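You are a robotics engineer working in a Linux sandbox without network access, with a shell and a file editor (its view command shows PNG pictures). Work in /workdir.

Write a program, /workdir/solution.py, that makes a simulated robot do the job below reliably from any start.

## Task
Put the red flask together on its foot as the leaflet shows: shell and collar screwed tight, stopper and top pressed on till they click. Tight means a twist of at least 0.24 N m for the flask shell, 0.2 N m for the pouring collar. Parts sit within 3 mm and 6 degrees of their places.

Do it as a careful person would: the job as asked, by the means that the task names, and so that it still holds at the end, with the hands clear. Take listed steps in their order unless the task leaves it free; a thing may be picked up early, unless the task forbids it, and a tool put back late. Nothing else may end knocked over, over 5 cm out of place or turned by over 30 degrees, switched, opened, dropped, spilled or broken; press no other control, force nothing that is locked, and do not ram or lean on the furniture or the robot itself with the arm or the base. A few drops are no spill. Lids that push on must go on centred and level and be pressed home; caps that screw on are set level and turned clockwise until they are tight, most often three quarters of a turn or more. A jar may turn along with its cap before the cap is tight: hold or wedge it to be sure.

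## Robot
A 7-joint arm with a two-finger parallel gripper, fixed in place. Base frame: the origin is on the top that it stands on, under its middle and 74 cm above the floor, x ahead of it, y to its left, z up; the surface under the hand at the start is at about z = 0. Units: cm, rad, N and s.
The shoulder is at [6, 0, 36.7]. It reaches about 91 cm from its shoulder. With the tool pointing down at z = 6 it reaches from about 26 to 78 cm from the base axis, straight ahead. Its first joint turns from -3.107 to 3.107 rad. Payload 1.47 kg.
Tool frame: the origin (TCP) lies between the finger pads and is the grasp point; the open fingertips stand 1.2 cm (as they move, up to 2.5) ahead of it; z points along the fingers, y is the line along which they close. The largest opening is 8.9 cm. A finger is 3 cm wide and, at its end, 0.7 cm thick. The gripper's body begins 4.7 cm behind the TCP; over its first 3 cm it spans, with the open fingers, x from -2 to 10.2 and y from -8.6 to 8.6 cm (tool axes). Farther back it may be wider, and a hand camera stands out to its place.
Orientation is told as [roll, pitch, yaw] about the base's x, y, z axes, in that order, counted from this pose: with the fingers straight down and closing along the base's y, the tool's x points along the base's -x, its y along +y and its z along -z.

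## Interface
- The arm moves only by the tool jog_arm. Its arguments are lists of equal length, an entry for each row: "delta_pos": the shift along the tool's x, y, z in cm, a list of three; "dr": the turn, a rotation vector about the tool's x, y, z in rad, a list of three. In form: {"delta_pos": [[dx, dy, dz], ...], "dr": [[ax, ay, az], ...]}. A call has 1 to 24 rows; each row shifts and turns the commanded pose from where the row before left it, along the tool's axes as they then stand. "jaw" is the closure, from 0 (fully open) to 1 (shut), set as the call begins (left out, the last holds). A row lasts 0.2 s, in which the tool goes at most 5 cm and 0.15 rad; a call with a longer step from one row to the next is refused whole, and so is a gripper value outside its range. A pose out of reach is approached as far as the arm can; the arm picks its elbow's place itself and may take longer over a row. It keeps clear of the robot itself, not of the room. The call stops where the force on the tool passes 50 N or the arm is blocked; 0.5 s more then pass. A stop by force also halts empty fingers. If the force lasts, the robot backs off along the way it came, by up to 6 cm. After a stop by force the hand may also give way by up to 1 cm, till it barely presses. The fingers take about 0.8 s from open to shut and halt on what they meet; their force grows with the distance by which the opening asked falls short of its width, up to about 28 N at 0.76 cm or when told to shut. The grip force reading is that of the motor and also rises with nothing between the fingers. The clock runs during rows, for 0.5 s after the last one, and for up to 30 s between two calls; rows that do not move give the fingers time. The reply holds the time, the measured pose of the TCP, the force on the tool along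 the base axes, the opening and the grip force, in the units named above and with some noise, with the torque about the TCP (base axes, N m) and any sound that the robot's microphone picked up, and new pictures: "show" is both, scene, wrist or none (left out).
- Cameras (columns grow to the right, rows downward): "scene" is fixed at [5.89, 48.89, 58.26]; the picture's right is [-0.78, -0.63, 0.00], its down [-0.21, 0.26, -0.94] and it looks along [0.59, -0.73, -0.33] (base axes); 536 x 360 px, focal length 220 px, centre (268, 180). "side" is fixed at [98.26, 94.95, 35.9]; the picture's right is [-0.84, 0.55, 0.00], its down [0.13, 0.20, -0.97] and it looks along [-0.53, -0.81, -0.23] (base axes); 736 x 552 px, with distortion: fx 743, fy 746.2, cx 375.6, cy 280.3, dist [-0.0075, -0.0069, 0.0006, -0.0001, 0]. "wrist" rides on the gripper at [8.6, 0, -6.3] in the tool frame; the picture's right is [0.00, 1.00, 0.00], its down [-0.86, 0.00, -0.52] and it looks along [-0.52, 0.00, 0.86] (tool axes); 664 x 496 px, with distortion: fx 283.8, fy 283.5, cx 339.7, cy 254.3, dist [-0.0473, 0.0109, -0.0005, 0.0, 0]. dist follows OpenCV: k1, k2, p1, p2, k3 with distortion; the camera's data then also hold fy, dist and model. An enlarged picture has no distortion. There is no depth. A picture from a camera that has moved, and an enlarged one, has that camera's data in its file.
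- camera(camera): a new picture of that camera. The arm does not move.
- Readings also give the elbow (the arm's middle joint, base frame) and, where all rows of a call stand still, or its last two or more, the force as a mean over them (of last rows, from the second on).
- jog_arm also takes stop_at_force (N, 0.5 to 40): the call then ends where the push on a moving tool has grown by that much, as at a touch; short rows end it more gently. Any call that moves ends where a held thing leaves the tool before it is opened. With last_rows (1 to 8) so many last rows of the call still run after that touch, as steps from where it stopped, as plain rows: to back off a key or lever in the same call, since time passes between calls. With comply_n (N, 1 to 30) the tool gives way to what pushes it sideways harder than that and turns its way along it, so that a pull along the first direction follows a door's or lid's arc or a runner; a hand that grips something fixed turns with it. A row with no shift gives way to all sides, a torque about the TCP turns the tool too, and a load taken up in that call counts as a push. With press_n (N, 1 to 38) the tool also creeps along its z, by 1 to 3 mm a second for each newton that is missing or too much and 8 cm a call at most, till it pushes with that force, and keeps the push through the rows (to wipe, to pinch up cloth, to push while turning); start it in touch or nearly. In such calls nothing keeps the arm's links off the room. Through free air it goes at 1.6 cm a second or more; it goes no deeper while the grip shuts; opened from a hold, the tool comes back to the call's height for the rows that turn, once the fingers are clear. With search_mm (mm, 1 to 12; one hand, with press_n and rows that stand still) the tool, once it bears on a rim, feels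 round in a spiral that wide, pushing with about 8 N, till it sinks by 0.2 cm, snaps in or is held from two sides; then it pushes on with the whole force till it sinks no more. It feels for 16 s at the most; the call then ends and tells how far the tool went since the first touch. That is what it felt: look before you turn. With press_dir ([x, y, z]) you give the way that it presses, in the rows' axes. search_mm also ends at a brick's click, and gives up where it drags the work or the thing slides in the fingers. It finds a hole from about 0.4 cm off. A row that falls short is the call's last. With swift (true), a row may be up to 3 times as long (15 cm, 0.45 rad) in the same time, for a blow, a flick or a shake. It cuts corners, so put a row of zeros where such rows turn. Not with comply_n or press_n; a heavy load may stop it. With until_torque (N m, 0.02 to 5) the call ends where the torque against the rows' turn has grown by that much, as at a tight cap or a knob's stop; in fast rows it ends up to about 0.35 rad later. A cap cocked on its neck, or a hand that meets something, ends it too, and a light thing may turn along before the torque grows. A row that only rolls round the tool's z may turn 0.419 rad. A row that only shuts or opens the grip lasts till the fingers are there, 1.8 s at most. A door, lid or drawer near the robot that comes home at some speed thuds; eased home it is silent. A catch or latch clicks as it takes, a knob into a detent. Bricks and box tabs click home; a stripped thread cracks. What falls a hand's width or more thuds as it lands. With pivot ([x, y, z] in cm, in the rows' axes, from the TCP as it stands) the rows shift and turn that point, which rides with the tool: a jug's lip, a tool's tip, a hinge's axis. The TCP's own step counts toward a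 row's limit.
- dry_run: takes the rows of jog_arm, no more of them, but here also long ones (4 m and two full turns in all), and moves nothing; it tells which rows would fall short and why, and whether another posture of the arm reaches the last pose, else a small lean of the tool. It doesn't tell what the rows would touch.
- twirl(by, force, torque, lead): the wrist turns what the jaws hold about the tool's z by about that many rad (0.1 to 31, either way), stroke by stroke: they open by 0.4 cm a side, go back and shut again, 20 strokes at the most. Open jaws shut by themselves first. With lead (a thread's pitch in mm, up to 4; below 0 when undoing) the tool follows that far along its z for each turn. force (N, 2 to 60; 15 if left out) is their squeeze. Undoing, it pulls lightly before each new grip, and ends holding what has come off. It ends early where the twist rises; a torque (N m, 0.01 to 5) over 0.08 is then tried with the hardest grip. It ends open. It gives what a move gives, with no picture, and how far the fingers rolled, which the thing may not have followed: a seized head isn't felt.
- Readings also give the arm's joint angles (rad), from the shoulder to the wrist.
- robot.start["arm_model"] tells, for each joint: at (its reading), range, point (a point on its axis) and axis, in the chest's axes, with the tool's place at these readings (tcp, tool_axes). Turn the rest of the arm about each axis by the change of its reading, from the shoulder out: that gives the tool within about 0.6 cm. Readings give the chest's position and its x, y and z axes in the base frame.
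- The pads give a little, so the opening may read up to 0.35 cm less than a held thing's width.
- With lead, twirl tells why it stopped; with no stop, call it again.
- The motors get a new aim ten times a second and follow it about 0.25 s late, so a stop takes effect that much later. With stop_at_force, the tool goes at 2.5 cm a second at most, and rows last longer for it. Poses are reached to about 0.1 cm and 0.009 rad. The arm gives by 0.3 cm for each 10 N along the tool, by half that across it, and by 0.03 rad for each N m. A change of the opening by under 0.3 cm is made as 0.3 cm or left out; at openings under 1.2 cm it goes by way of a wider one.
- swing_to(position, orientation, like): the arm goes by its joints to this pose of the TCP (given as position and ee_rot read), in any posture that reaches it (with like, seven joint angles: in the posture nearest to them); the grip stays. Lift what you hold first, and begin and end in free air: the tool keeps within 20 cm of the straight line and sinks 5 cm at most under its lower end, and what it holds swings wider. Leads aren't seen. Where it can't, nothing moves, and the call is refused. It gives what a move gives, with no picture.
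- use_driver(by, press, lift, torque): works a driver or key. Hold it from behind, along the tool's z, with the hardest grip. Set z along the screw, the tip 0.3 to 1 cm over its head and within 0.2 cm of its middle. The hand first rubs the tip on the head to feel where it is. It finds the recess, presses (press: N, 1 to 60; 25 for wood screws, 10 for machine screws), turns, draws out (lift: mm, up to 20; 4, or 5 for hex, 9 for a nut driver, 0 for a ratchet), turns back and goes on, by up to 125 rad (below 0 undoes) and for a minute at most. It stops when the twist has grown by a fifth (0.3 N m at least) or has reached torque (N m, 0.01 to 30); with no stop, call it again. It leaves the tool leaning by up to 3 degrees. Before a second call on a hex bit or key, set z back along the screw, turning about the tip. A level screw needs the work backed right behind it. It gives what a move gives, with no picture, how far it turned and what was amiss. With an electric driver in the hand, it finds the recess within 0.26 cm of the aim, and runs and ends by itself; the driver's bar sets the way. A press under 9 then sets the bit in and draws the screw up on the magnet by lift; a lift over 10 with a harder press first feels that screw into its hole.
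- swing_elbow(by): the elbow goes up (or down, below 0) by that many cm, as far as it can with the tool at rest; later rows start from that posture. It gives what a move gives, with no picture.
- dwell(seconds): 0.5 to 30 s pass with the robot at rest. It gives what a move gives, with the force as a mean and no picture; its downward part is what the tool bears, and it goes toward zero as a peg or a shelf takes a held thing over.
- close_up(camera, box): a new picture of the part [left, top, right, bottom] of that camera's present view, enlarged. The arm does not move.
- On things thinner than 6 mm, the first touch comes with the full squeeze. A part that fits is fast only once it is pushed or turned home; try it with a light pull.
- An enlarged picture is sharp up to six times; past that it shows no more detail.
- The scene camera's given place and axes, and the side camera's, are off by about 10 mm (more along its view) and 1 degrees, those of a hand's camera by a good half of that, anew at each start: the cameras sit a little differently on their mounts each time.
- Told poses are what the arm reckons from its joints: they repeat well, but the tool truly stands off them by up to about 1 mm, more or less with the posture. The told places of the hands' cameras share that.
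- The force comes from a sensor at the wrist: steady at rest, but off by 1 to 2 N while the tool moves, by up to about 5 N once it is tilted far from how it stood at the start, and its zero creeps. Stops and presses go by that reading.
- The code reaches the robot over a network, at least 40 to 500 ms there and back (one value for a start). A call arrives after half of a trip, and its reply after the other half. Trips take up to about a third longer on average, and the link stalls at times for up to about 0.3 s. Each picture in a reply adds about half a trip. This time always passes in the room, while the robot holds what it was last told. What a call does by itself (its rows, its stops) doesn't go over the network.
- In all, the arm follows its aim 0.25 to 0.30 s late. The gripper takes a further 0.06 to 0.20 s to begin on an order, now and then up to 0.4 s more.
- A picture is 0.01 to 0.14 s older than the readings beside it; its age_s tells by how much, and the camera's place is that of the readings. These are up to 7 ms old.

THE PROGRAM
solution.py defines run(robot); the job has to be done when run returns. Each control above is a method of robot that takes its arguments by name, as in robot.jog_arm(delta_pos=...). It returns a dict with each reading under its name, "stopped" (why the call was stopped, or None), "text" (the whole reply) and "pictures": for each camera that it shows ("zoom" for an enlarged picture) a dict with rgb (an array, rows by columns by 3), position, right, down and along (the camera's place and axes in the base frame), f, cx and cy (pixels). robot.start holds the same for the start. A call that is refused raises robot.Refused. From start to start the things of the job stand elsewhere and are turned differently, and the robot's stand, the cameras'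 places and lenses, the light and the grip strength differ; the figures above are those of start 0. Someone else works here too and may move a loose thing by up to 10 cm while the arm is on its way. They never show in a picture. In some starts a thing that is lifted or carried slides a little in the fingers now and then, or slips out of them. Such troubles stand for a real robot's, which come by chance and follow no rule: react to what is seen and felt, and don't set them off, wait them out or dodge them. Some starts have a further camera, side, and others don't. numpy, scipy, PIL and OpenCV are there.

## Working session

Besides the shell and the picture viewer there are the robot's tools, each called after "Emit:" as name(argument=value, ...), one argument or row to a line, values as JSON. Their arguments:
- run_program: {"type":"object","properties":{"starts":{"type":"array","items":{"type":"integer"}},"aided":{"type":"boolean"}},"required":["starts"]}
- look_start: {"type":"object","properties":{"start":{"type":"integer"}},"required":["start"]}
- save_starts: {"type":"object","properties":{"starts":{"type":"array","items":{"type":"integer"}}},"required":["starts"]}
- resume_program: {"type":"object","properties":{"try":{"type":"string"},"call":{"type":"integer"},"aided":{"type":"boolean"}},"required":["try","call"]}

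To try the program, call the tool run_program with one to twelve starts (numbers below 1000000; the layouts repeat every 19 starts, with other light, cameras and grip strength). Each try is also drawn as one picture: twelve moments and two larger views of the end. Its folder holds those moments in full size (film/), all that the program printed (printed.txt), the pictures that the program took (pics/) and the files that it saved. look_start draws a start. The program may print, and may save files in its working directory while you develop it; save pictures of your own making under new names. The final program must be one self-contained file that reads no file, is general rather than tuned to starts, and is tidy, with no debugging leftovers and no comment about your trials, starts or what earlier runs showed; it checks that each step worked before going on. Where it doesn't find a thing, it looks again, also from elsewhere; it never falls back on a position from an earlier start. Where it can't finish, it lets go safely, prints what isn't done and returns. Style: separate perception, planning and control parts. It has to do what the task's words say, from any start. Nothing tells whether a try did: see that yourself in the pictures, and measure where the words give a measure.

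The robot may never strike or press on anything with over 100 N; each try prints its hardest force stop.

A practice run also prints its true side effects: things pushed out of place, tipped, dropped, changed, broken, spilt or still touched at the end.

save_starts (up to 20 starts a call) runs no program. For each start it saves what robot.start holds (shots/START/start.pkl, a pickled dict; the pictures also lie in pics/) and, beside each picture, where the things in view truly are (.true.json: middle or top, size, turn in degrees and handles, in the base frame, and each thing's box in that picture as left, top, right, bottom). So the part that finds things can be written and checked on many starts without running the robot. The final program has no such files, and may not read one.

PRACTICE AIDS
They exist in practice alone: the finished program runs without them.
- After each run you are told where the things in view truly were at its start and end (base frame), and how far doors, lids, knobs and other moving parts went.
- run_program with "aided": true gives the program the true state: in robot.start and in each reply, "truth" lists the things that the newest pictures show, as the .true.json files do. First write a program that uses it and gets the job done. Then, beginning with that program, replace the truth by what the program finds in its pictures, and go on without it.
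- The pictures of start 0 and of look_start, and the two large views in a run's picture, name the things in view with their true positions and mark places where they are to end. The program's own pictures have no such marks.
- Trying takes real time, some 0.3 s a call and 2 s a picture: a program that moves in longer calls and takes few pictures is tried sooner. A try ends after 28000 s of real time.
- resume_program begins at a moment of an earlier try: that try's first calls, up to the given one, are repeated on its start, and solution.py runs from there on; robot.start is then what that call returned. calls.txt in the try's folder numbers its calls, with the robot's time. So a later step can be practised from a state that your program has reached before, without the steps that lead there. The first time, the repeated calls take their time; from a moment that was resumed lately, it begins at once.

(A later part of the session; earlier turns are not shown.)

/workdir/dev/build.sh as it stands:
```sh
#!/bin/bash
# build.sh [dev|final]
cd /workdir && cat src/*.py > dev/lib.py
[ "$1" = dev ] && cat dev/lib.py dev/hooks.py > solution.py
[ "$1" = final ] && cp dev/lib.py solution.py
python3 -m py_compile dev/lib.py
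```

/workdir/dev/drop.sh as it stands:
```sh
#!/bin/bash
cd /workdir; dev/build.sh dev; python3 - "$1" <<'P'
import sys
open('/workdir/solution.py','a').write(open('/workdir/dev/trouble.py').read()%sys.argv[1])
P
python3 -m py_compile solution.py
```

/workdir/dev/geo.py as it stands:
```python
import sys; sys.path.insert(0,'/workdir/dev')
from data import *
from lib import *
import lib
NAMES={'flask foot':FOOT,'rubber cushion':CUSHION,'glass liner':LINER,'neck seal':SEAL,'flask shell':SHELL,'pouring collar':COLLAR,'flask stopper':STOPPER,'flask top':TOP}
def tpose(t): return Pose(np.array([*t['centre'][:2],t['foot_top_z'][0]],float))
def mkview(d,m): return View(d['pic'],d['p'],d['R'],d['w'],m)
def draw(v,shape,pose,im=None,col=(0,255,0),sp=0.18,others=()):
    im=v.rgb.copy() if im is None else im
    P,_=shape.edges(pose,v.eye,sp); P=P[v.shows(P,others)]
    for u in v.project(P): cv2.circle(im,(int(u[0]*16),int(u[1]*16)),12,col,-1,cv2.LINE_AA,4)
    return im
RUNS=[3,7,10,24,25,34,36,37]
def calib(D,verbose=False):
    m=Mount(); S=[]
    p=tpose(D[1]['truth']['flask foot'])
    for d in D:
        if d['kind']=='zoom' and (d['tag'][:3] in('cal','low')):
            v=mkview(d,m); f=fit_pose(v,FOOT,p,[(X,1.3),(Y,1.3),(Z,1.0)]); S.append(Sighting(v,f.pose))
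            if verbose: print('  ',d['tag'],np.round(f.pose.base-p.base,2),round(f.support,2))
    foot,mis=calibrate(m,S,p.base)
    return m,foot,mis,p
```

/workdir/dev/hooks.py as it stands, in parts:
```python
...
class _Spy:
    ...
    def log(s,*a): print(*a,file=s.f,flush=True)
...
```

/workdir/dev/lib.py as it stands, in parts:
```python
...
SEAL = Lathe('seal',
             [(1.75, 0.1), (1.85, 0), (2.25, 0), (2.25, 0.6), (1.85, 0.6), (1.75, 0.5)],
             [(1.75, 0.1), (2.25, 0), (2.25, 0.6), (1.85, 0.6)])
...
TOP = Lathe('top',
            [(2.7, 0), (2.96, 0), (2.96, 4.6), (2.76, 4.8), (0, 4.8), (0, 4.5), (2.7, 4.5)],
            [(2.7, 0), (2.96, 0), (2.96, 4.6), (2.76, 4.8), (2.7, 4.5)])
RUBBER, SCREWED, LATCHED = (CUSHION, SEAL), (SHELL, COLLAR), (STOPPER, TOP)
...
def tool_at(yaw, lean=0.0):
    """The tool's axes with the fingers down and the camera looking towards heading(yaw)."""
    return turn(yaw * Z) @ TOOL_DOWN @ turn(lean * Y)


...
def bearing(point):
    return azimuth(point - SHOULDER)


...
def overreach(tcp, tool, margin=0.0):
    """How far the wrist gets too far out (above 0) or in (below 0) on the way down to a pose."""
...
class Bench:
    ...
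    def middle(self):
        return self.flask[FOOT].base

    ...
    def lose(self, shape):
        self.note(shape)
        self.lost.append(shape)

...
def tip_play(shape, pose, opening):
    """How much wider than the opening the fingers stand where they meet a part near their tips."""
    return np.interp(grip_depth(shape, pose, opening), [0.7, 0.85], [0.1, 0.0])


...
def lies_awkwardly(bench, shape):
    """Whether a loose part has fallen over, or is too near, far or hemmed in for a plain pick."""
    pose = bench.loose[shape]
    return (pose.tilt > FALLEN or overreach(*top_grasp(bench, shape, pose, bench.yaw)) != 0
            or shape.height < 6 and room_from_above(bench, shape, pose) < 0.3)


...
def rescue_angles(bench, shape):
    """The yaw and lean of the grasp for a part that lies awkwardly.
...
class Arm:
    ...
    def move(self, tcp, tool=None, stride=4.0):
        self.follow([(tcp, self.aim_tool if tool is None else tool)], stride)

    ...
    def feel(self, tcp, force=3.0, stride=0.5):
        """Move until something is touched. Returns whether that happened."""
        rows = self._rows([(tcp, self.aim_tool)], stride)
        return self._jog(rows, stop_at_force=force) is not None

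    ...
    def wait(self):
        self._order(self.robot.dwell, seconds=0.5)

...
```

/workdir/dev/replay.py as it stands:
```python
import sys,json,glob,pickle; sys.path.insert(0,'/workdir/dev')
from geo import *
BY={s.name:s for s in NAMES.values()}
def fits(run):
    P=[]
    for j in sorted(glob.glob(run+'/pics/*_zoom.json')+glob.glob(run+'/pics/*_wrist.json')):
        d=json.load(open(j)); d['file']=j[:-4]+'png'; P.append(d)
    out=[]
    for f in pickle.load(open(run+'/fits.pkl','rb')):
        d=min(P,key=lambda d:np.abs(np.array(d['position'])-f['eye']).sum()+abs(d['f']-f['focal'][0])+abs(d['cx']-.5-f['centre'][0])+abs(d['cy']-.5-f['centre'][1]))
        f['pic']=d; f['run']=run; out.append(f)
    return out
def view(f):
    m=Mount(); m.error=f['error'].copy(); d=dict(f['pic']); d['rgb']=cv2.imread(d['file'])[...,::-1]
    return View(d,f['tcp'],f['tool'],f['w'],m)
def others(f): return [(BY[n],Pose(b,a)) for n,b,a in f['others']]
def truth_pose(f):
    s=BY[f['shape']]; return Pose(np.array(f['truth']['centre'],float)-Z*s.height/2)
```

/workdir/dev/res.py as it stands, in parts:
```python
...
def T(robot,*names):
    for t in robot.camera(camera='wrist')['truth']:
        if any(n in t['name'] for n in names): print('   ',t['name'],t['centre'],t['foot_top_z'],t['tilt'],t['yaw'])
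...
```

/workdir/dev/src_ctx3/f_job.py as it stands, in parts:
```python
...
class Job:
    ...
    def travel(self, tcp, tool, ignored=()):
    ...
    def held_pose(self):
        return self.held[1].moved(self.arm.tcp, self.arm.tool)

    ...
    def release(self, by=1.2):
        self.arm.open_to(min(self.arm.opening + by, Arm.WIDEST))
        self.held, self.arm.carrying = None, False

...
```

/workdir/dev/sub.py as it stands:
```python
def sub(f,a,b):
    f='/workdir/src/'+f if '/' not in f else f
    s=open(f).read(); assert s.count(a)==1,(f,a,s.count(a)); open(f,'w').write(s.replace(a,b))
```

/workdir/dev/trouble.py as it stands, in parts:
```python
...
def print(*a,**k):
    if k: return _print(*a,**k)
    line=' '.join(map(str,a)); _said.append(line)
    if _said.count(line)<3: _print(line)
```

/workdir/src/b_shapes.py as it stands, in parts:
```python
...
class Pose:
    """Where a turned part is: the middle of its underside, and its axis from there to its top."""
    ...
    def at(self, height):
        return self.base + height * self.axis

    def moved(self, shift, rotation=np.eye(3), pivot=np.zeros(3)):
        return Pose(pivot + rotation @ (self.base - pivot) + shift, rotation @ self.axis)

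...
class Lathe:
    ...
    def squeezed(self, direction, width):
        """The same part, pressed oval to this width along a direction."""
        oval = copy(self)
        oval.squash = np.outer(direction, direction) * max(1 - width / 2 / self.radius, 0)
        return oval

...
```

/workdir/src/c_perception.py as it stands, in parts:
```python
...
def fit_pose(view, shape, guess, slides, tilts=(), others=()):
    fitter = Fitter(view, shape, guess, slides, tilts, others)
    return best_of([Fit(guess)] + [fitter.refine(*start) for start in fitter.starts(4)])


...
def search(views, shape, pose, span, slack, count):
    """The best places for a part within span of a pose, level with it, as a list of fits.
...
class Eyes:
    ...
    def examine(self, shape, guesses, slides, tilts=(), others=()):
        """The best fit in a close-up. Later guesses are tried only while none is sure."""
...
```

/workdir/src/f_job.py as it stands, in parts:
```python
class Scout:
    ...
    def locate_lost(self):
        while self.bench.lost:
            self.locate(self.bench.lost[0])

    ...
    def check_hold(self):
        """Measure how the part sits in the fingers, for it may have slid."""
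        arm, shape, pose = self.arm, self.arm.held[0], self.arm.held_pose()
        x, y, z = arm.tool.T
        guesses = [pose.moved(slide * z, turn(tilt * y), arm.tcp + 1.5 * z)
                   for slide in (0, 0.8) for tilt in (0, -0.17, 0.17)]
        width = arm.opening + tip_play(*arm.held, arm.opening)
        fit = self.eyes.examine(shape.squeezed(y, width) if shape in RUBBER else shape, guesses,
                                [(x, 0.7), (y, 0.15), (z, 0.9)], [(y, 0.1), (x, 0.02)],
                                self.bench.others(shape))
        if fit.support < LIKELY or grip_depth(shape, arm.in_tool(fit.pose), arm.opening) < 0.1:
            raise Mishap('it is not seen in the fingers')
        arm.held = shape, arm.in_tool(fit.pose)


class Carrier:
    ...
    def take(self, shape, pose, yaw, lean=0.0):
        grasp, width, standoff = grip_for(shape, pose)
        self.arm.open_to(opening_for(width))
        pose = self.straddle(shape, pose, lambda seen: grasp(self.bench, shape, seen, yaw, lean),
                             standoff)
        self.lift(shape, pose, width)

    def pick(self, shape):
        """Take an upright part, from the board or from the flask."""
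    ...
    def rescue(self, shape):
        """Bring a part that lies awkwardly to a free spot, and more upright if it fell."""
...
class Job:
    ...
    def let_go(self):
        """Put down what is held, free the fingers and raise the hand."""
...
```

```bash
cd /workdir && cat > /tmp/rp.py <<'E'
import sys; sys.path.insert(0,'/workdir/dev')
from replay import *
for run in sorted(glob.glob('/workdir/runs/052*')+glob.glob('/workdir/runs/050*')+glob.glob('/workdir/runs/048*')):
    seen=set()
    for f in fits(run):
        if f['shape'] in('seal','cushion') and len(f['tilts'])==2 and f['tilts'][1][1]==0.02 and f['n'] not in seen:
            seen.add(f['n']); v=view(f); S=BY[f['shape']]; y=f['tool'][:,1]; g=Pose(*f['guess'])
            w=f['w']+tip_play(S,g.moved(-f['tool'].T@f['tcp'],f['tool'].T),f['w']); out=[]
            for sp in (0.02,0.08):
                r=fit_pose(v,S.squeezed(y,w),g,f['slides'],[f['tilts'][0],(f['tilts'][1][0],sp)],others(f))
                out.append(f"{r.support:.2f} ax {np.round(r.pose.axis@f['tool'],3)[:2]} err {np.round(r.pose.at(S.height/2)-f['truth']['centre'],2)}")
            print(run[-8:],f['n'],f['shape'],' | '.join(out),f['truth']['tilt'])
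E
python3 /tmp/rp.py | grep seal
```

```text
start202 100 seal 0.67 ax [-0.005 -0.003] err [ 0.03 -0.05  0.08] | 0.67 ax [-0.005 -0.003] err [ 0.03 -0.05  0.08] 0
start202 103 seal 0.58 ax [-0.006 -0.003] err [-0.03  0.03 -0.01] | 0.58 ax [-0.006 -0.003] err [-0.03  0.03 -0.01] 0
start203 105 seal 0.67 ax [-0.007  0.004] err [-0.05  0.16  0.03] | 0.66 ax [-0.007  0.004] err [-0.05  0.16  0.03] 0
start203 108 seal 0.64 ax [-0.007  0.005] err [-0.09  0.08  0.08] | 0.63 ax [-0.006  0.006] err [-0.08  0.08  0.08] 0
start204 129 seal 0.71 ax [-0.003  0.004] err [-0.07  0.09  0.02] | 0.71 ax [-0.003  0.004] err [-0.07  0.09  0.02] 0
start204 132 seal 0.69 ax [-0.003  0.004] err [0.03 0.06 0.1 ] | 0.69 ax [-0.003  0.004] err [0.03 0.06 0.1 ] 0
0_start9 58 seal 0.65 ax [-0.009  0.005] err [0.   0.11 0.13] | 0.65 ax [-0.009  0.008] err [0.   0.12 0.13] 0
0_start9 61 seal 0.18 ax [-0.055  0.006] err [ -3.39 -10.03  15.06] | 0.13 ax [0.046 0.01 ] err [-3.56 -9.82 16.28] 0
0_start9 88 seal 0.64 ax [-0.004 -0.   ] err [-0.02  0.11  0.15] | 0.64 ax [-0.004 -0.001] err [-0.02  0.11  0.15] 0
0_start9 91 seal 0.65 ax [-0.008 -0.001] err [-0.1   0.09  0.18] | 0.65 ax [-0.008 -0.001] err [-0.1   0.09  0.18] 0
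start212 112 seal 0.68 ax [-0.002 -0.005] err [-0.07 -0.01  0.06] | 0.69 ax [-0.002 -0.005] err [-0.07 -0.01  0.06] 0
start212 115 seal 0.61 ax [-0.003 -0.004] err [-0.06 -0.04 -0.01] | 0.61 ax [-0.003 -0.004] err [-0.06 -0.04 -0.01] 0
start213 98 seal 0.40 ax [-0.007  0.012] err [ 0.02 -0.06 -0.23] | 0.64 ax [-0.002  0.068] err [-0.12  0.01 -0.05] 4
start213 127 seal 0.63 ax [ 0.002 -0.002] err [-0.06 -0.04 -0.08] | 0.63 ax [ 0.002 -0.002] err [-0.06 -0.03 -0.08] 0
start213 130 seal 0.61 ax [ 0.002 -0.003] err [-0.02 -0.04 -0.05] | 0.61 ax [ 0.002 -0.003] err [-0.02 -0.04 -0.05] 0
start214 101 seal 0.65 ax [-0.006  0.004] err [-0.01  0.1   0.14] | 0.65 ax [-0.006  0.005] err [-0.01  0.1   0.14] 0
start214 104 seal 0.64 ax [-0.007  0.003] err [0.02 0.07 0.16] | 0.64 ax [-0.007  0.003] err [0.02 0.07 0.16] 0
start215 104 seal 0.67 ax [-0.005 -0.002] err [-0.09  0.03  0.1 ] | 0.67 ax [-0.005 -0.003] err [-0.09  0.03  0.1 ] 0
start215 107 seal 0.64 ax [-0.005 -0.002] err [-0.09  0.02  0.09] | 0.64 ax [-0.005 -0.002] err [-0.09  0.02  0.09] 0
start216 101 seal 0.67 ax [-0.008  0.002] err [-0.09 -0.05  0.05] | 0.67 ax [-0.008  0.001] err [-0.09 -0.05  0.05] 0
start216 104 seal 0.66 ax [-0.007  0.002] err [-0.08 -0.06  0.1 ] | 0.66 ax [-0.007  0.002] err [-0.08 -0.06  0.1 ] 1
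start217 105 seal 0.67 ax [-0.005  0.001] err [-0.06  0.03 -0.06] | 0.67 ax [-0.004  0.   ] err [-0.06  0.03 -0.06] 0
start217 108 seal 0.59 ax [-0.003  0.   ] err [ 0.01  0.02 -0.04] | 0.59 ax [-0.003 -0.001] err [ 0.01  0.02 -0.04] 0
start218 101 seal 0.65 ax [-0.002 -0.004] err [-0.   -0.04  0.12] | 0.65 ax [-0.002 -0.004] err [-0.   -0.04  0.12] 0
start218 104 seal 0.63 ax [-0.007 -0.003] err [-0.01  0.04  0.18] | 0.63 ax [-0.007 -0.003] err [-0.01  0.04  0.18] 0
start219 109 seal 0.65 ax [-0.006 -0.002] err [-0.04 -0.03  0.01] | 0.65 ax [-0.006 -0.002] err [-0.03 -0.03  0.  ] 0
start219 112 seal 0.64 ax [-0.006 -0.001] err [-0.08 -0.    0.05] | 0.63 ax [-0.005 -0.001] err [-0.08 -0.    0.05] 0
start220 105 seal 0.68 ax [-0.005  0.003] err [0.04 0.04 0.1 ] | 0.67 ax [-0.005  0.002] err [0.04 0.04 0.1 ] 0
start220 108 seal 0.62 ax [-0.005  0.003] err [0.12 0.03 0.16] | 0.62 ax [-0.005  0.003] err [0.12 0.03 0.16] 0
start221 100 seal 0.65 ax [-0.009  0.   ] err [-0.08 -0.   -0.  ] | 0.64 ax [-0.009  0.001] err [-0.07 -0.   -0.  ] 0
start221 103 seal 0.66 ax [-0.008  0.   ] err [-0.05  0.01 -0.01] | 0.66 ax [-0.008  0.   ] err [-0.05  0.01 -0.01] 0
start222 101 seal 0.66 ax [-0.003  0.001] err [-0.12  0.02  0.09] | 0.66 ax [-0.003  0.002] err [-0.12  0.02  0.09] 0
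start222 104 seal 0.59 ax [-0.002  0.002] err [-0.08 -0.01 -0.02] | 0.59 ax [-0.002  0.002] err [-0.08 -0.01 -0.02] 0
start223 100 seal 0.64 ax [-0.006  0.007] err [-0.03 -0.15 -0.  ] | 0.64 ax [-0.006  0.007] err [-0.03 -0.15 -0.  ] 0
start223 103 seal 0.59 ax [-0.003  0.021] err [ 0.03 -0.08 -0.08] | 0.60 ax [-0.003  0.028] err [ 0.03 -0.07 -0.08] 1
```

```bash
cd /workdir && python3 - <<'E'
import glob,re,numpy as np,collections
H=collections.defaultdict(list); Em=[]
for f in sorted(glob.glob('/workdir/runs/0[345]*/log.txt')):
    L=open(f).read().split('\n'); cur=None; rows=[]
    for l in L:
        if l.startswith('== set_on'): cur=l.split()[2]; rows=[]
        elif l.startswith(('==','!!')): cur=None
        m=re.search(r' w=([\d.]+) g=([\d.-]+)',l)
        if not m: continue
        if cur and 'jaw=' in l: H[cur]+=rows; cur=None
        elif cur: rows.append(float(m.group(2)))
        elif float(m.group(1))>6.5: Em.append(float(m.group(2)))
for k,v in H.items(): print(k,len(v),np.percentile(v,[0,1,5,25,50,95]))
print('empty',len(Em),np.percentile(Em,[50,90,99,99.9]))
E
```

```text
cushion 137 [0.8   0.836 1.1   1.3   1.6   2.72 ]
liner 163 [15.3   15.586 16.11  16.7   18.1   19.1  ]
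seal 166 [0.  0.  0.1 0.4 0.8 1.8]
shell 178 [26.7   26.977 27.2   27.4   27.6   28.2  ]
collar 169 [26.7 26.9 27.1 27.4 27.7 28.2]
stopper 161 [27.2  27.26 27.4  27.7  27.9  28.3 ]
top 131 [26.6  26.9  27.1  27.4  27.7  28.25]
empty 4948 [0.1 0.1 0.2 0.3]
```

```bash
cd /workdir && python3 - <<'E'
import sys; sys.path.insert(0,'dev')
from sub import sub
sub('f_job.py','''        fit = self.eyes.examine(shape.squeezed(y, width) if shape in RUBBER else shape, guesses,
                                [(x, 0.7), (y, 0.15), (z, 0.9)], [(y, 0.1), (x, 0.02)],
                                self.bench.others(shape))''','''        tilts = [(y, 0.1), (x, 0.08 if shape is SEAL else 0.02)]
        fit = self.eyes.examine(shape.squeezed(y, width) if shape in RUBBER else shape, guesses,
                                [(x, 0.7), (y, 0.15), (z, 0.9)], tilts, self.bench.others(shape))''')
E
grep -n "== pick cushion" runs/052_start212/log.txt
cat > /tmp/exp.py <<'E'
def experiment(job,robot):
    a,b,c=job.arm,job.bench,job.carrier
    def step(shape):
        for _ in range(8):
            try:
                if b.lost: job.scout.locate_lost(); print('found',np.round(b.loose[shape].base,1),b.loose[shape].tilt)
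                elif lies_awkwardly(b,shape): c.rescue(shape); print('rescued'); T(robot,shape.name)
                else: return print('plain pick possible')
            except Mishap as m:
                print('mishap',m); job.let_go(); b.lose(shape)
    pose=b.loose[TOP]; far=Pose(np.array([79.5,25,b.middle[2]]))
    b.loose[TOP]=far; ang=rescue_angles(b,TOP); b.loose[TOP]=pose; print(ang)
    c.take(TOP,pose,*ang)
    tcp=a.tcp+(far.base-a.held_pose().base)
    a.travel(tcp+1*Z,a.aim_tool); a.feel(tcp-0.5*Z); a.release(); T(robot,'top'); a.move(a.aim_tcp-6*a.tool[:,2]); b.lose(TOP)
    step(TOP)
    c.pick(SEAL); far=np.array([75,36,b.middle[2]]); tool=tool_at(bearing(far),0.45)
    if overreach(far+2*Z,tool)>overreach(far+2*Z,tool_at(bearing(far),-0.45)): tool=tool_at(bearing(far),-0.45)
    a.move(a.aim_tcp+6*Z); a.travel(far-tool@a.held[1].base+1.5*Z,tool); a.release(); a.wait(); T(robot,'seal'); a.move(a.aim_tcp-6*a.tool[:,2]); b.lose(SEAL)
    step(SEAL)
E
n=$(grep "== pick cushion" runs/052_start212/log.txt | sed 's/.*call //; s/)//'); echo $n; python3 dev/res.py 052_start212 $n /tmp/exp.py
```

```text
61:== pick cushion (call 37)
37
```

Emit:
resume_program(
  try="052_start212",
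  call=37,
  aided=true,
)

```text
start 212: the program ran to its end; ended at 328 s after 167 calls; force stops 0; side effects: none; picture: runs/053_start212/film.png
truly, at the start (base frame, cm): rubber cushion middle [61.0, 25.2, 3.3], turned -135.0 degrees; glass liner middle [51.5, -1.3, 9.3], turned -135.0 degrees; neck seal middle [67.7, 31.2, 3.7], turned -135.0 degrees; flask shell middle [43.7, -9.1, 9.8], turned -135.0 degrees; pouring collar middle [42.6, 7.6, 3.7], turned -135.0 degrees; flask stopper middle [36.3, 1.2, 4.2], turned -135.0 degrees; flask top middle [70.9, 21.0, 4.8], turned -135.0 degrees; flask foot middle [56.1, 11.8, 3.5], turned -135.0 degrees
truly, at the end (base frame, cm): rubber cushion middle [61.0, 25.2, 3.3], turned -135.0 degrees; glass liner middle [51.5, -1.3, 9.3], turned -135.0 degrees; neck seal middle [68.9, 36.6, 2.7], turned -65.0 degrees; flask shell middle [43.7, -9.1, 9.8], turned -135.0 degrees; pouring collar middle [42.6, 7.6, 3.7], turned -135.0 degrees; flask stopper middle [36.3, 1.2, 4.2], turned -135.0 degrees; flask top middle [66.7, 18.1, 4.8], turned -180.0 degrees; flask foot middle [56.1, 11.8, 3.5], turned -135.0 degrees; flask board middle [56.1, 11.8, 1.8], turned -135.0 degrees; flask leaflet middle [90.9, 10.7, 13.3], turned -135.0 degrees
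(np.float64(-1.1102230246251565e-16), np.float64(-0.55))
    flask stopper [36.3, 1.2, 4.2] [2.4, 6.0] 0 -135.0
    flask top [79.5, 25.1, 4.8] [2.4, 7.2] 0 -135.0
found [79.5 25.   2.4] 0.0
rescued
    flask stopper [36.3, 1.2, 4.2] [2.4, 6.0] 0 -135.0
    flask top [66.7, 18.1, 4.8] [2.4, 7.2] 0 -180.0
plain pick possible
    neck seal [75.2, 36.2, 2.7] [2.4, 3.0] 0 -63.0
found [75.2 36.2  2.4] 0.0
rescued
    neck seal [72.9, 36.3, 2.7] [2.4, 3.0] 0 -64.0
found [72.8 36.3  2.4] 0.004431463009875098
rescued
    neck seal [71.5, 36.4, 2.7] [2.4, 3.0] 0 -64.0
found [71.4 36.3  2.4] 0.003645579840126424
rescued
    neck seal [70.1, 36.5, 2.7] [2.4, 3.0] 0 -65.0
found [70.  36.4  2.5] 0.005656968241685765
rescued
    neck seal [68.9, 36.6, 2.7] [2.4, 3.0] 0 -65.0
```

```bash
cd /workdir && awk '/== draw_seal_clear/{n++} n>=1&&n<=2' runs/053_start212/log.txt | grep -v "GLANCE" | sed 's/ el=\[[^]]*\]//' | cut -c1-230 | head -50
```

```text
== draw_seal_clear (call 76)
77 jog_a jaw=1.0 n=1 t=171.1 p=[54.62,13.28,32.43] e=[-0.001,0.0,-0.787] F=[-0.1,0.2,-0.2] Tz=0.0 w=0.0 g=18.2 j=[-0.1,0.1,0.3,1.9,-0.0,1.1,-2.1]
78 jog_a n=24 t=176.8 p=[73.87,35.22,22.97] e=[0.058,0.468,-3.025] F=[-0.5,0.2,-0.4] Tz=-0.02 w=0.0 g=18.5 j=[0.6,0.9,-0.2,1.2,-0.2,0.7,0.6]
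79 jog_a n=5 t=179.2 p=[74.82,36.22,7.34] e=[0.007,0.499,-3.142] F=[-0.4,0.3,-0.4] Tz=-0.03 w=0.0 g=18.0 j=[0.7,1.2,-0.2,1.0,-0.2,0.5,0.8]
80 jog_a stop_at_force=2 n=14 t=181.9 p=[74.81,36.22,5.24] e=[0.007,0.499,3.141] F=[-0.3,0.3,0.2] Tz=-0.03 w=0.0 g=18.0 j=[0.7,1.3,-0.2,1.0,-0.2,0.5,0.8] TOUCH
81 jog_a n=1 t=183.6 p=[74.8,36.21,5.32] e=[0.007,0.499,3.141] F=[-0.1,0.4,-0.2] Tz=-0.03 w=0.0 g=18.2 j=[0.7,1.3,-0.2,1.0,-0.2,0.5,0.8]
82 jog_a stop_at_force=6 n=2 t=184.6 p=[73.91,36.19,5.32] e=[0.007,0.501,-3.142] F=[0.2,-0.1,0.0] Tz=0.01 w=0.0 g=18.2 j=[0.7,1.2,-0.2,1.1,-0.2,0.4,0.8]
83 jog_a stop_at_force=2 n=7 t=185.7 p=[73.92,36.23,5.23] e=[0.007,0.499,-3.142] F=[0.0,-0.5,0.5] Tz=0.02 w=0.0 g=18.2 j=[0.7,1.2,-0.2,1.1,-0.2,0.4,0.8] TOUCH
84 jog_a n=1 t=186.6 p=[73.87,36.2,5.36] e=[0.007,0.499,-3.142] F=[-0.1,0.2,-0.3] Tz=-0.02 w=0.0 g=18.6 j=[0.7,1.2,-0.2,1.1,-0.2,0.4,0.8]
   TRUEMOVE neck seal [75.1, 36.2, 2.7] [74.4, 36.3, 2.7] 0 during rubber cushion
85 jog_a stop_at_force=6 n=3 t=187.9 p=[73.32,36.26,5.46] e=[0.007,0.499,-3.142] F=[-0.2,0.0,0.4] Tz=0.0 w=0.0 g=17.9 j=[0.7,1.2,-0.2,1.1,-0.2,0.4,0.8] TOUCH
86 jog_a stop_at_force=2 n=7 t=189.0 p=[73.33,36.18,5.24] e=[0.007,0.499,3.142] F=[-0.1,0.3,0.4] Tz=-0.02 w=0.0 g=18.1 j=[0.7,1.2,-0.2,1.1,-0.2,0.4,0.8] TOUCH
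87 jog_a n=1 t=189.8 p=[73.3,36.18,5.32] e=[0.007,0.499,3.142] F=[-0.1,0.5,-0.7] Tz=-0.04 w=0.0 g=18.3 j=[0.7,1.2,-0.2,1.1,-0.2,0.4,0.8]
   TRUEMOVE neck seal [74.4, 36.3, 2.7] [72.9, 36.3, 2.7] 0 during rubber cushion
88 jog_a stop_at_force=6 n=8 t=191.7 p=[71.61,36.22,5.69] e=[0.005,0.504,3.142] F=[0.0,-0.1,0.0] Tz=0.0 w=0.0 g=17.9 j=[0.7,1.2,-0.3,1.2,-0.2,0.4,0.8] TOUCH
89 jog_a n=3 t=193.1 p=[72.3,36.26,7.75] e=[0.005,0.504,3.14] F=[-0.2,0.0,-0.2] Tz=0.0 w=0.0 g=18.1 j=[0.7,1.1,-0.3,1.2,-0.2,0.4,0.8]
== locate seal (call 90)
91 jog_a jaw=0.0 n=1 t=194.9 p=[72.29,36.25,7.72] e=[0.005,0.506,3.14] F=[-0.5,0.1,-0.2] Tz=-0.01 w=8.88 g=0.1 j=[0.7,1.1,-0.3,1.2,-0.2,0.4,0.8]
92 jog_a n=24 t=200.4 p=[47.12,6.44,23.34] e=[0.043,-0.032,-1.004] F=[0.1,0.3,0.0] Tz=-0.01 w=8.88 g=0.1 j=[0.1,-0.1,0.1,2.4,-0.0,0.7,-2.0]
93 jog_a n=5 t=202.0 p=[44.52,3.5,32.76] e=[0.005,-0.009,-0.789] F=[0.2,0.2,0.0] Tz=0.0 w=8.88 g=0.1 j=[0.1,-0.3,0.0,2.3,-0.0,1.1,-2.3]
95 jog_a n=8 t=204.5 p=[64.37,23.28,32.72] e=[-0.002,-0.007,-0.787] F=[-0.3,0.4,0.1] Tz=-0.01 w=8.88 g=0.2 j=[0.3,0.6,0.1,1.3,-0.1,1.3,-1.9]
97 jog_a n=4 t=206.3 p=[54.41,13.34,32.74] e=[0.002,-0.007,-0.789] F=[-0.1,0.1,0.2] Tz=0.0 w=8.88 g=0.1 j=[0.1,0.1,0.1,1.9,-0.0,1.1,-2.1]
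== likely_places seal    (call 98)
   PLACES [(73.5, 36.8, 1.0, 0.0, 0.0, 1.0), (67.5, 31.0, 2.4, 0.0, 0.0, 1.0), (35.3, -13.6, 1.0, 0.0, 0.0, 1.0)]
99 jog_a n=9 t=213.6 p=[65.78,32.76,23.25] e=[-0.004,-0.007,-0.789] F=[-0.2,-0.3,-0.5] Tz=0.0 w=8.88 g=0.1 j=[0.4,0.9,0.2,1.0,-0.1,1.2,-1.8]
   FIT@100 seal 0.72 ev 69 base [72.77, 36.35, 2.44] axis [-0.002, -0.003, 1.0] moved [0.18, -0.88, -1.45] err [-0.13, 0.05, 0.04] tilt 0
   FIT@101 seal 0.74 ev 74 base [72.78, 36.27, 2.44] axis [0.004, -0.001, 1.0] moved [-0.05, -0.05, -0.01] err [-0.12, -0.03, 0.04] tilt 0
== rescue seal (call 101)
== draw_seal_clear (call 101)
102 jog_a jaw=1.0 n=1 t=217.2 p=[65.75,32.78,23.29] e=[0.0,-0.007,-0.789] F=[-0.3,0.1,-0.1] Tz=-0.01 w=0.0 g=22.3 j=[0.4,0.9,0.2,1.0,-0.1,1.2,-1.8]
103 jog_a n=24 t=222.8 p=[72.38,36.36,15.52] e=[0.003,0.503,3.14] F=[-0.4,0.3,-0.1] Tz=-0.04 w=0.0 g=22.5 j=[0.8,1.0,-0.4,1.3,0.1,0.5,0.6]
104 jog_a n=2 t=224.0 p=[72.41,36.31,7.71] e=[0.003,0.503,3.14] F=[-0.3,0.1,-0.3] Tz=-0.02 w=0.0 g=22.3 j=[0.8,1.2,-0.4,1.2,0.1,0.4,0.6]
105 jog_a stop_at_force=2 n=14 t=227.0 p=[72.44,36.37,5.24] e=[0.003,0.503,3.142] F=[-0.4,0.0,0.4] Tz=-0.02 w=0.0 g=22.7 j=[0.8,1.2,-0.4,1.2,0.1,0.4,0.6] TOUCH
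106 jog_a n=1 t=227.9 p=[72.44,36.37,5.33] e=[0.003,0.503,3.142] F=[0.2,0.2,0.2] Tz=-0.02 w=0.0 g=23.1 j=[0.8,1.2,-0.4,1.2,0.1,0.4,0.6]
107 jog_a stop_at_force=6 n=2 t=228.9 p=[71.55,36.34,5.4] e=[0.003,0.503,3.142] F=[-0.4,0.3,-0.2] Tz=-0.03 w=0.0 g=22.7 j=[0.8,1.2,-0.4,1.2,0.1,0.3,0.7]
108 jog_a stop_at_force=2 n=7 t=230.1 p=[71.54,36.32,5.25] e=[0.003,0.503,3.142] F=[-0.4,0.1,0.4] Tz=-0.02 w=0.0 g=21.5 j=[0.8,1.2,-0.4,1.2,0.1,0.3,0.7] TOUCH
109 jog_a n=1 t=231.0 p=[71.56,36.35,5.33] e=[0.003,0.503,3.142] F=[-0.2,0.3,-0.4] Tz=-0.03 w=0.0 g=22.5 j=[0.8,1.2,-0.4,1.2,0.1,0.3,0.7]
   TRUEMOVE neck seal [72.8, 36.3, 2.7] [71.8, 36.4, 2.7] 0 during rubber cushion
110 jog_a stop_at_force=6 n=3 t=232.2 p=[70.2,36.35,5.7] e=[0.002,0.51,3.14] F=[1.9,0.2,2.6] Tz=-0.01 w=0.0 g=22.7 j=[0.9,1.1,-0.4,1.3,0.1,0.3,0.7]
111 jog_a stop_at_force=2 n=7 t=233.3 p=[70.06,36.39,5.68] e=[0.002,0.51,3.14] F=[-0.2,0.2,0.2] Tz=-0.02 w=0.0 g=22.5 j=[0.9,1.1,-0.4,1.3,0.1,0.3,0.7] TOUCH
112 jog_a n=1 t=234.2 p=[69.98,36.37,5.83] e=[0.002,0.51,3.14] F=[-0.4,0.0,-0.2] Tz=-0.01 w=0.0 g=22.3 j=[0.9,1.1,-0.4,1.3,0.1,0.3,0.7]
113 jog_a stop_at_force=6 n=8 t=236.4 p=[66.44,36.4,5.86] e=[0.002,0.51,3.14] F=[-0.3,0.1,-0.4] Tz=-0.01 w=0.0 g=22.5 j=[0.9,1.1,-0.4,1.5,0.1,0.2,0.7]
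114 jog_a n=3 t=237.7 p=[67.08,36.37,7.92] e=[0.002,0.51,3.14] F=[-0.4,0.5,0.1] Tz=-0.04 w=0.0 g=22.7 j=[0.9,1.0,-0.4,1.5,0.1,0.3,0.7]
== locate seal (call 115)
116 jog_a jaw=0.0 n=1 t=239.5 p=[67.05,36.37,7.87] e=[0.002,0.504,3.139] F=[-0.2,0.4,-0.1] Tz=-0.04 w=8.88 g=0.1 j=[0.9,1.0,-0.4,1.5,0.1,0.3,0.7]
117 jog_a n=17 t=243.6 p=[44.5,3.49,32.44] e=[0.007,0.0,-2.393] F=[-0.4,0.2,-0.3] Tz=-0.01 w=8.88 g=0.0 j=[0.7,-0.3,-0.5,2.3,-0.2,1.1,-0.5]
119 jog_a n=8 t=246.8 p=[64.47,23.26,32.58] e=[0.005,0.0,-2.388] F=[-0.1,-0.1,-0.3] Tz=0.0 w=8.88 g=0.1 j=[0.6,0.6,-0.4,1.3,0.2,1.3,-0.5]
121 jog_a n=4 t=248.5 p=[54.43,13.38,32.51] e=[0.005,0.004,-2.386] F=[0.2,0.2,-0.2] Tz=0.0 w=8.88 g=0.1 j=[0.7,0.1,-0.5,1.9,0.1,1.1,-0.5]
== likely_places seal    (call 122)
   PLACES [(71.3, 36.2, 2.4, 0.0, 0.0, 1.0), (67.3, 31.0, 1.0, 0.0, 0.0, 1.0), (37.9, -23.6, -0.0, 0.0, 0.0, 1.0), (32.1, -2.2, 1.0, 0.0, 0.0, 1.0), (49.1, 11.4, 3.4, 0.0, 0.0, 1.0)]
```

```bash
cd /workdir && cat dev/trouble.py; dev/drop.sh "dict(cushion=.35,liner=.35,seal=.35,shell=.35,collar=.35,stopper=.35,top=.35,span=(.2,1))"
```

```text
_DROPS=%s
def _trouble(spy):
    import zlib
    rng=np.random.default_rng(zlib.crc32(np.ascontiguousarray(spy.start['pictures']['wrist']['rgb']).tobytes()))
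    todo={k:rng.uniform(*_DROPS.get('span',(0.15,0.95))) for k,p in _DROPS.items() if k!='span' and rng.random()<p}
    spy.log('DROPS',todo); follow0=Arm.follow
    def follow(self,waypoints,stride=4.0):
        if self.held and self.held[0].name in todo and len(waypoints)>8 and stride>2 and stride<2.1:
            shape=self.held[0]; k=int(todo.pop(shape.name)*len(waypoints))
            follow0(self,waypoints[:k+1],stride); w=self.opening
            spy.log('!! EMULATED DROP',shape.name,np.round(self.held_pose().base,1)); print('drop',shape.name,np.round(self.held_pose().base,1))
            held=self.held; self.held=None
            self.open_to(w+0.8); self.wait(); self.wait()
            for t in spy.camera(camera='wrist').get('truth',[]):
                if t['name']==_TRUE[shape.name]: spy.log('!! NOW',t['centre'],t['tilt']); print('   now',t['centre'],t['tilt'])
            if shape in RUBBER:
                self.open_to(w); self.held=held
                return follow0(self,waypoints[k:],stride)
            self.open_to(w-HANDLING[shape].give); self.held=held
            raise Mishap('it slipped out of the fingers')
        return follow0(self,waypoints,stride)
    Arm.follow=follow
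_print=print; _said=[]
def print(*a,**k):
    if k: return _print(*a,**k)
    line=' '.join(map(str,a)); _said.append(line)
    if _said.count(line)<3: _print(line)
```

Emit:
run_program(
  starts=[224,225,226,227,228,229,230,231],
  aided=true,
)

```text
start 224: the program ran to its end; ended at 1115 s after 626 calls; force stops 0; side effects: none; picture: runs/054_start224/film.png
truly, at the start (base frame, cm): rubber cushion middle [54.0, 18.2, 3.3], turned -135.0 degrees; glass liner middle [44.4, -8.4, 9.3], turned -135.0 degrees; neck seal middle [60.7, 24.2, 3.7], turned -135.0 degrees; flask shell middle [36.6, -16.1, 9.8], turned -135.0 degrees; pouring collar middle [35.6, 0.5, 3.7], turned -135.0 degrees; flask stopper middle [29.2, -5.9, 4.2], turned -135.0 degrees; flask top middle [63.9, 13.9, 4.8], turned -135.0 degrees; flask foot middle [49.0, 4.7, 3.5], turned -135.0 degrees; flask board middle [49.0, 4.7, 1.8], turned -135.0 degrees; flask leaflet middle [85.5, 3.8, 13.3], turned -136.0 degrees
truly, at the end (base frame, cm): rubber cushion middle [49.1, 4.8, 3.8], turned -137.0 degrees; glass liner middle [49.1, 4.7, 10.2], turned -71.0 degrees; neck seal middle [49.1, 4.7, 15.9], turned 177.0 degrees; flask shell middle [49.0, 4.7, 10.8], turned -136.0 degrees; pouring collar middle [49.0, 4.7, 17.9], turned -133.0 degrees; flask stopper middle [49.0, 4.7, 19.1], turned -135.0 degrees; flask top middle [49.0, 4.7, 19.5], turned -135.0 degrees; flask foot middle [49.0, 4.7, 3.5], turned -136.0 degrees; flask board middle [49.0, 4.7, 1.8], turned -135.0 degrees; flask leaflet middle [85.5, 3.8, 13.3], turned -136.0 degrees
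drop seal [55.8 16.1 14.4]
   now [55.9, 16.1, 2.7] 0
The seal: it is not seen in the fingers; looking again.
The seal: it is not seen in the fingers; looking again.
drop collar [49.   4.9 19.6]
   now [49.0, 4.7, 18.8] 0
The collar: it slipped out of the fingers; looking again.
The flask is assembled.

start 225: the program ran to its end; ended at 740 s after 530 calls; force stops 0; side effects: none; picture: runs/054_start225/film.png
truly, at the start (base frame, cm): rubber cushion middle [54.0, 25.2, 3.3], turned -135.0 degrees; glass liner middle [44.4, -1.3, 9.3], turned -135.0 degrees; neck seal middle [60.7, 31.2, 3.7], turned -135.0 degrees; flask shell middle [36.6, -9.1, 9.8], turned -135.0 degrees; pouring collar middle [35.6, 7.6, 3.7], turned -135.0 degrees; flask stopper middle [29.2, 1.2, 4.2], turned -135.0 degrees; flask top middle [63.9, 21.0, 4.8], turned -135.0 degrees; flask foot middle [49.0, 11.8, 3.5], turned -135.0 degrees; flask board middle [49.0, 11.8, 1.8], turned -135.0 degrees; flask leaflet middle [84.3, 10.7, 13.3], turned -135.0 degrees
truly, at the end (base frame, cm): rubber cushion middle [49.1, 11.8, 3.8], turned -119.0 degrees; glass liner middle [49.1, 11.7, 10.2], turned -54.0 degrees; neck seal middle [56.3, 23.6, 2.7], turned -127.0 degrees; flask shell middle [36.6, -9.1, 9.8], turned -135.0 degrees; pouring collar middle [35.6, 7.6, 3.7], turned -135.0 degrees; flask stopper middle [29.2, 1.2, 4.2], turned -135.0 degrees; flask top middle [63.9, 21.0, 4.8], turned -135.0 degrees; flask foot middle [49.1, 11.8, 3.5], turned -135.0 degrees; flask board middle [49.0, 11.8, 1.8], turned -135.0 degrees; flask leaflet middle [84.3, 10.7, 13.3], turned -135.0 degrees
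drop liner [48.  9.  6.]
   now [48.0, 8.4, 11.5] 4
The liner: it slipped out of the fingers; looking again.
drop seal [55.9 23.2 14.3]
   now [55.9, 23.1, 2.7] 0
The seal: it is not seen in the fingers; looking again.
The seal: it is not seen in the fingers; looking again.
Not done: seal, shell, collar, stopper, top (too many tries).

start 226: the program ran to its end; ended at 426 s after 241 calls; force stops 0; side effects: none; picture: runs/054_start226/film.png
truly, at the start (base frame, cm): rubber cushion middle [54.0, 25.2, 3.3], turned -135.0 degrees; glass liner middle [44.4, -1.3, 9.3], turned -135.0 degrees; neck seal middle [60.7, 31.2, 3.7], turned -135.0 degrees; flask shell middle [36.6, -9.1, 9.8], turned -135.0 degrees; pouring collar middle [35.6, 7.6, 3.7], turned -135.0 degrees; flask stopper middle [29.2, 1.2, 4.2], turned -135.0 degrees; flask top middle [63.9, 21.0, 4.8], turned -135.0 degrees; flask foot middle [49.0, 11.8, 3.5], turned -135.0 degrees; flask board middle [49.0, 11.8, 1.8], turned -135.0 degrees
truly, at the end (base frame, cm): rubber cushion middle [48.8, 11.6, 4.1], turned -136.0 degrees; glass liner middle [58.7, 21.8, 5.0], turned -161.0 degrees; neck seal middle [60.7, 31.2, 3.7], turned -135.0 degrees; flask shell middle [36.6, -9.1, 9.8], turned -135.0 degrees; pouring collar middle [35.6, 7.6, 3.7], turned -135.0 degrees; flask stopper middle [29.2, 1.2, 4.2], turned -135.0 degrees; flask top middle [64.9, 21.2, 4.8], turned -137.0 degrees; flask foot middle [49.1, 11.8, 3.5], turned -135.0 degrees; flask board middle [49.0, 11.8, 1.8], turned -135.0 degrees; flask leaflet middle [86.5, 11.1, 13.3], turned -135.0 degrees
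drop liner [49.  11.9  6. ]
   now [49.2, 11.7, 10.2] 0
The liner: it slipped out of the fingers; looking again.
The cushion: it is not seen in the fingers; looking again.
The cushion: the fingers met something; looking again.
Not done: cushion, liner, seal, shell, collar, stopper, top (the cushion does not go home).

start 227: the program ran to its end; ended at 739 s after 469 calls; force stops 0; side effects: none; picture: runs/054_start227/film.png
truly, at the start (base frame, cm): rubber cushion middle [54.0, 25.2, 3.3], turned -135.0 degrees; glass liner middle [44.4, -1.3, 9.3], turned -135.0 degrees; neck seal middle [60.7, 31.2, 3.7], turned -135.0 degrees; flask shell middle [36.6, -9.1, 9.8], turned -135.0 degrees; pouring collar middle [35.6, 7.6, 3.7], turned -135.0 degrees; flask stopper middle [29.2, 1.2, 4.2], turned -135.0 degrees; flask top middle [63.9, 21.0, 4.8], turned -135.0 degrees; flask foot middle [49.0, 11.8, 3.5], turned -135.0 degrees; flask board middle [49.0, 11.8, 1.8], turned -135.0 degrees; flask leaflet middle [86.5, 11.1, 13.3], turned -135.0 degrees
truly, at the end (base frame, cm): rubber cushion middle [49.1, 11.8, 3.8], turned -91.0 degrees; glass liner middle [49.1, 11.7, 10.2], turned -71.0 degrees; neck seal middle [49.0, 11.8, 15.9], turned -134.0 degrees; flask shell middle [49.0, 11.8, 10.8], turned -135.0 degrees; pouring collar middle [49.0, 11.8, 17.9], turned 180.0 degrees; flask stopper middle [49.0, 11.8, 19.1], turned -134.0 degrees; flask top middle [49.0, 11.8, 19.5], turned -130.0 degrees; flask foot middle [49.0, 11.8, 3.5], turned -136.0 degrees; flask board middle [49.0, 11.8, 1.8], turned -135.0 degrees; flask leaflet middle [86.5, 11.1, 13.3], turned -135.0 degrees
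drop cushion [52.  20.2  5.1]
   now [51.9, 20.1, 3.3] 0
The cushion: it is not seen in the fingers; looking again.
The seal: it slipped; looking again.
drop shell [43.2  2.2  4.8]
   now [43.3, 2.2, 9.8] 0
The shell: it slipped out of the fingers; looking again.
The flask is assembled.

start 228: the program ran to its end; ended at 687 s after 369 calls; force stops 0; side effects: none; picture: runs/054_start228/film.png
truly, at the start (base frame, cm): rubber cushion middle [54.0, 32.3, 3.3], turned -135.0 degrees; glass liner middle [44.4, 5.8, 9.3], turned -135.0 degrees; neck seal middle [60.7, 38.3, 3.7], turned -135.0 degrees; flask shell middle [36.6, -2.0, 9.8], turned -135.0 degrees; pouring collar middle [35.6, 14.6, 3.7], turned -135.0 degrees; flask stopper middle [29.2, 8.3, 4.2], turned -135.0 degrees; flask top middle [63.9, 28.1, 4.8], turned -135.0 degrees; flask foot middle [49.0, 18.9, 3.5], turned -135.0 degrees; flask board middle [49.0, 18.9, 1.8], turned -135.0 degrees
truly, at the end (base frame, cm): rubber cushion middle [49.0, 18.9, 3.8], turned -136.0 degrees; glass liner middle [49.0, 18.8, 10.2], turned -72.0 degrees; neck seal middle [49.1, 18.7, 15.9], turned -139.0 degrees; flask shell middle [49.0, 18.9, 10.8], turned -136.0 degrees; pouring collar middle [49.0, 18.9, 17.9], turned -179.0 degrees; flask stopper middle [49.0, 18.9, 19.1], turned -134.0 degrees; flask top middle [49.0, 18.9, 19.5], turned -131.0 degrees; flask foot middle [49.0, 18.9, 3.5], turned -136.0 degrees; flask board middle [49.0, 18.9, 1.8], turned -135.0 degrees; flask leaflet middle [82.5, 15.0, 13.3], turned -136.0 degrees
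The cushion: it is no longer where it was; looking again.
drop cushion [49.1 19.   6.1]
   now [49.1, 18.9, 3.8] 0
The cushion: it is not seen in the fingers; looking again.
drop stopper [35.9 11.9  4.2]
   now [35.9, 11.8, 4.2] 0
The stopper: it slipped out of the fingers; looking again.
The flask is assembled.

start 229: the program ran to its end; ended at 900 s after 488 calls; force stops 0; side effects: none; picture: runs/054_start229/film.png
truly, at the start (base frame, cm): rubber cushion middle [54.0, 32.3, 3.3], turned -135.0 degrees; glass liner middle [44.4, 5.8, 9.3], turned -135.0 degrees; neck seal middle [60.7, 38.3, 3.7], turned -135.0 degrees; flask shell middle [36.6, -2.0, 9.8], turned -135.0 degrees; pouring collar middle [35.6, 14.6, 3.7], turned -135.0 degrees; flask stopper middle [29.2, 8.3, 4.2], turned -135.0 degrees; flask top middle [63.9, 28.1, 4.8], turned -135.0 degrees; flask foot middle [49.0, 18.9, 3.5], turned -135.0 degrees; flask board middle [49.0, 18.9, 1.8], turned -135.0 degrees
truly, at the end (base frame, cm): rubber cushion middle [49.1, 18.9, 3.8], turned -137.0 degrees; glass liner middle [49.0, 19.0, 10.2], turned 17.0 degrees; neck seal middle [49.1, 19.0, 15.9], turned -137.0 degrees; flask shell middle [49.0, 18.9, 10.8], turned -136.0 degrees; pouring collar middle [49.0, 18.9, 17.9], turned -176.0 degrees; flask stopper middle [49.0, 18.9, 19.1], turned -135.0 degrees; flask top middle [49.0, 18.9, 19.5], turned -137.0 degrees; flask foot middle [49.0, 18.9, 3.5], turned -137.0 degrees; flask board middle [49.0, 18.9, 1.8], turned -135.0 degrees; flask leaflet middle [86.4, 20.1, 13.3], turned -136.0 degrees
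drop liner [47.5 14.4  6. ]
   now [44.2, 4.3, 5.1] 91
The liner: it slipped out of the fingers; looking again.
The liner: the liner has been moved; looking again.
drop collar [49.  19.  19.6]
   now [49.0, 18.9, 18.8] 0
The collar: it slipped out of the fingers; looking again.
drop top [50.6 19.8 22.4]
   now [57.6, 25.0, 4.8] 180
The top: it slipped out of the fingers; looking again.
The flask is assembled.

start 230: the program ran to its end; ended at 749 s after 405 calls; force stops 0; side effects: none; picture: runs/054_start230/film.png
truly, at the start (base frame, cm): rubber cushion middle [54.0, 32.3, 3.3], turned -135.0 degrees; glass liner middle [44.4, 5.8, 9.3], turned -135.0 degrees; neck seal middle [60.7, 38.3, 3.7], turned -135.0 degrees; flask shell middle [36.6, -2.0, 9.8], turned -135.0 degrees; pouring collar middle [35.6, 14.6, 3.7], turned -135.0 degrees; flask stopper middle [29.2, 8.3, 4.2], turned -135.0 degrees; flask top middle [63.9, 28.1, 4.8], turned -135.0 degrees; flask foot middle [49.0, 18.9, 3.5], turned -135.0 degrees; flask board middle [49.0, 18.9, 1.8], turned -135.0 degrees
truly, at the end (base frame, cm): rubber cushion middle [49.0, 18.9, 3.8], turned -132.0 degrees; glass liner middle [49.1, 18.9, 10.2], turned -68.0 degrees; neck seal middle [49.1, 19.0, 15.9], turned -140.0 degrees; flask shell middle [49.0, 18.9, 10.8], turned -136.0 degrees; pouring collar middle [49.0, 18.9, 17.9], turned -169.0 degrees; flask stopper middle [49.0, 18.9, 19.1], turned -135.0 degrees; flask top middle [49.0, 18.9, 19.5], turned -92.0 degrees; flask foot middle [49.0, 18.9, 3.5], turned -137.0 degrees; flask board middle [49.0, 18.9, 1.8], turned -135.0 degrees; flask leaflet middle [88.5, 21.4, 13.3], turned -137.0 degrees
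drop shell [41.5  6.2  4.2]
   now [41.5, 6.1, 9.8] 0
The shell: it slipped out of the fingers; looking again.
drop top [55.6 23.  20.6]
   now [66.1, 26.9, 4.8] 180
The top: it slipped out of the fingers; looking again.
The flask is assembled.

start 231: the program ran to its end; ended at 1423 s after 824 calls; force stops 0; side effects: none; picture: runs/054_start231/film.png
truly, at the start (base frame, cm): rubber cushion middle [61.0, 25.2, 3.3], turned -135.0 degrees; glass liner middle [51.5, -1.3, 9.3], turned -135.0 degrees; neck seal middle [67.7, 31.3, 3.7], turned -135.0 degrees; flask shell middle [43.7, -9.1, 9.8], turned -135.0 degrees; pouring collar middle [42.6, 7.6, 3.7], turned -135.0 degrees; flask stopper middle [36.3, 1.2, 4.2], turned -135.0 degrees; flask top middle [70.9, 21.0, 4.8], turned -135.0 degrees
truly, at the end (base frame, cm): rubber cushion middle [56.1, 11.8, 3.8], turned -20.0 degrees; glass liner middle [56.1, 11.7, 10.2], turned -21.0 degrees; neck seal middle [52.4, 22.7, 2.7], turned -124.0 degrees; flask shell middle [43.7, -9.1, 9.8], turned -135.0 degrees; pouring collar middle [40.4, 7.0, 3.7], turned -135.0 degrees; flask stopper middle [36.3, 1.2, 4.2], turned -135.0 degrees; flask top middle [70.9, 21.0, 4.8], turned -135.0 degrees; flask foot middle [56.1, 11.8, 3.5], turned -135.0 degrees; flask board middle [56.1, 11.8, 1.8], turned -135.0 degrees; flask leaflet middle [90.9, 10.8, 13.3], turned -135.0 degrees
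drop cushion [57.8 16.9  6.1]
   now [57.8, 17.3, 4.0] 20
The cushion: it is not seen in the fingers; looking again.
drop liner [53.5  4.5  5.9]
   now [54.1, 4.5, 9.3] 1
The liner: it slipped out of the fingers; looking again.
The liner: it is no longer where it was; looking again.
The liner: the collar has been moved; looking again.
The liner: the liner has been moved; looking again.
drop seal [58.9 16.6 19.1]
   now [59.0, 16.5, 3.4] 17
The seal: it is not seen in the fingers; looking again.
The seal: it is not seen in the fingers; looking again.
The seal: it is no longer where it was; looking again.
Not done: seal, shell, collar, stopper, top (too many tries).
```

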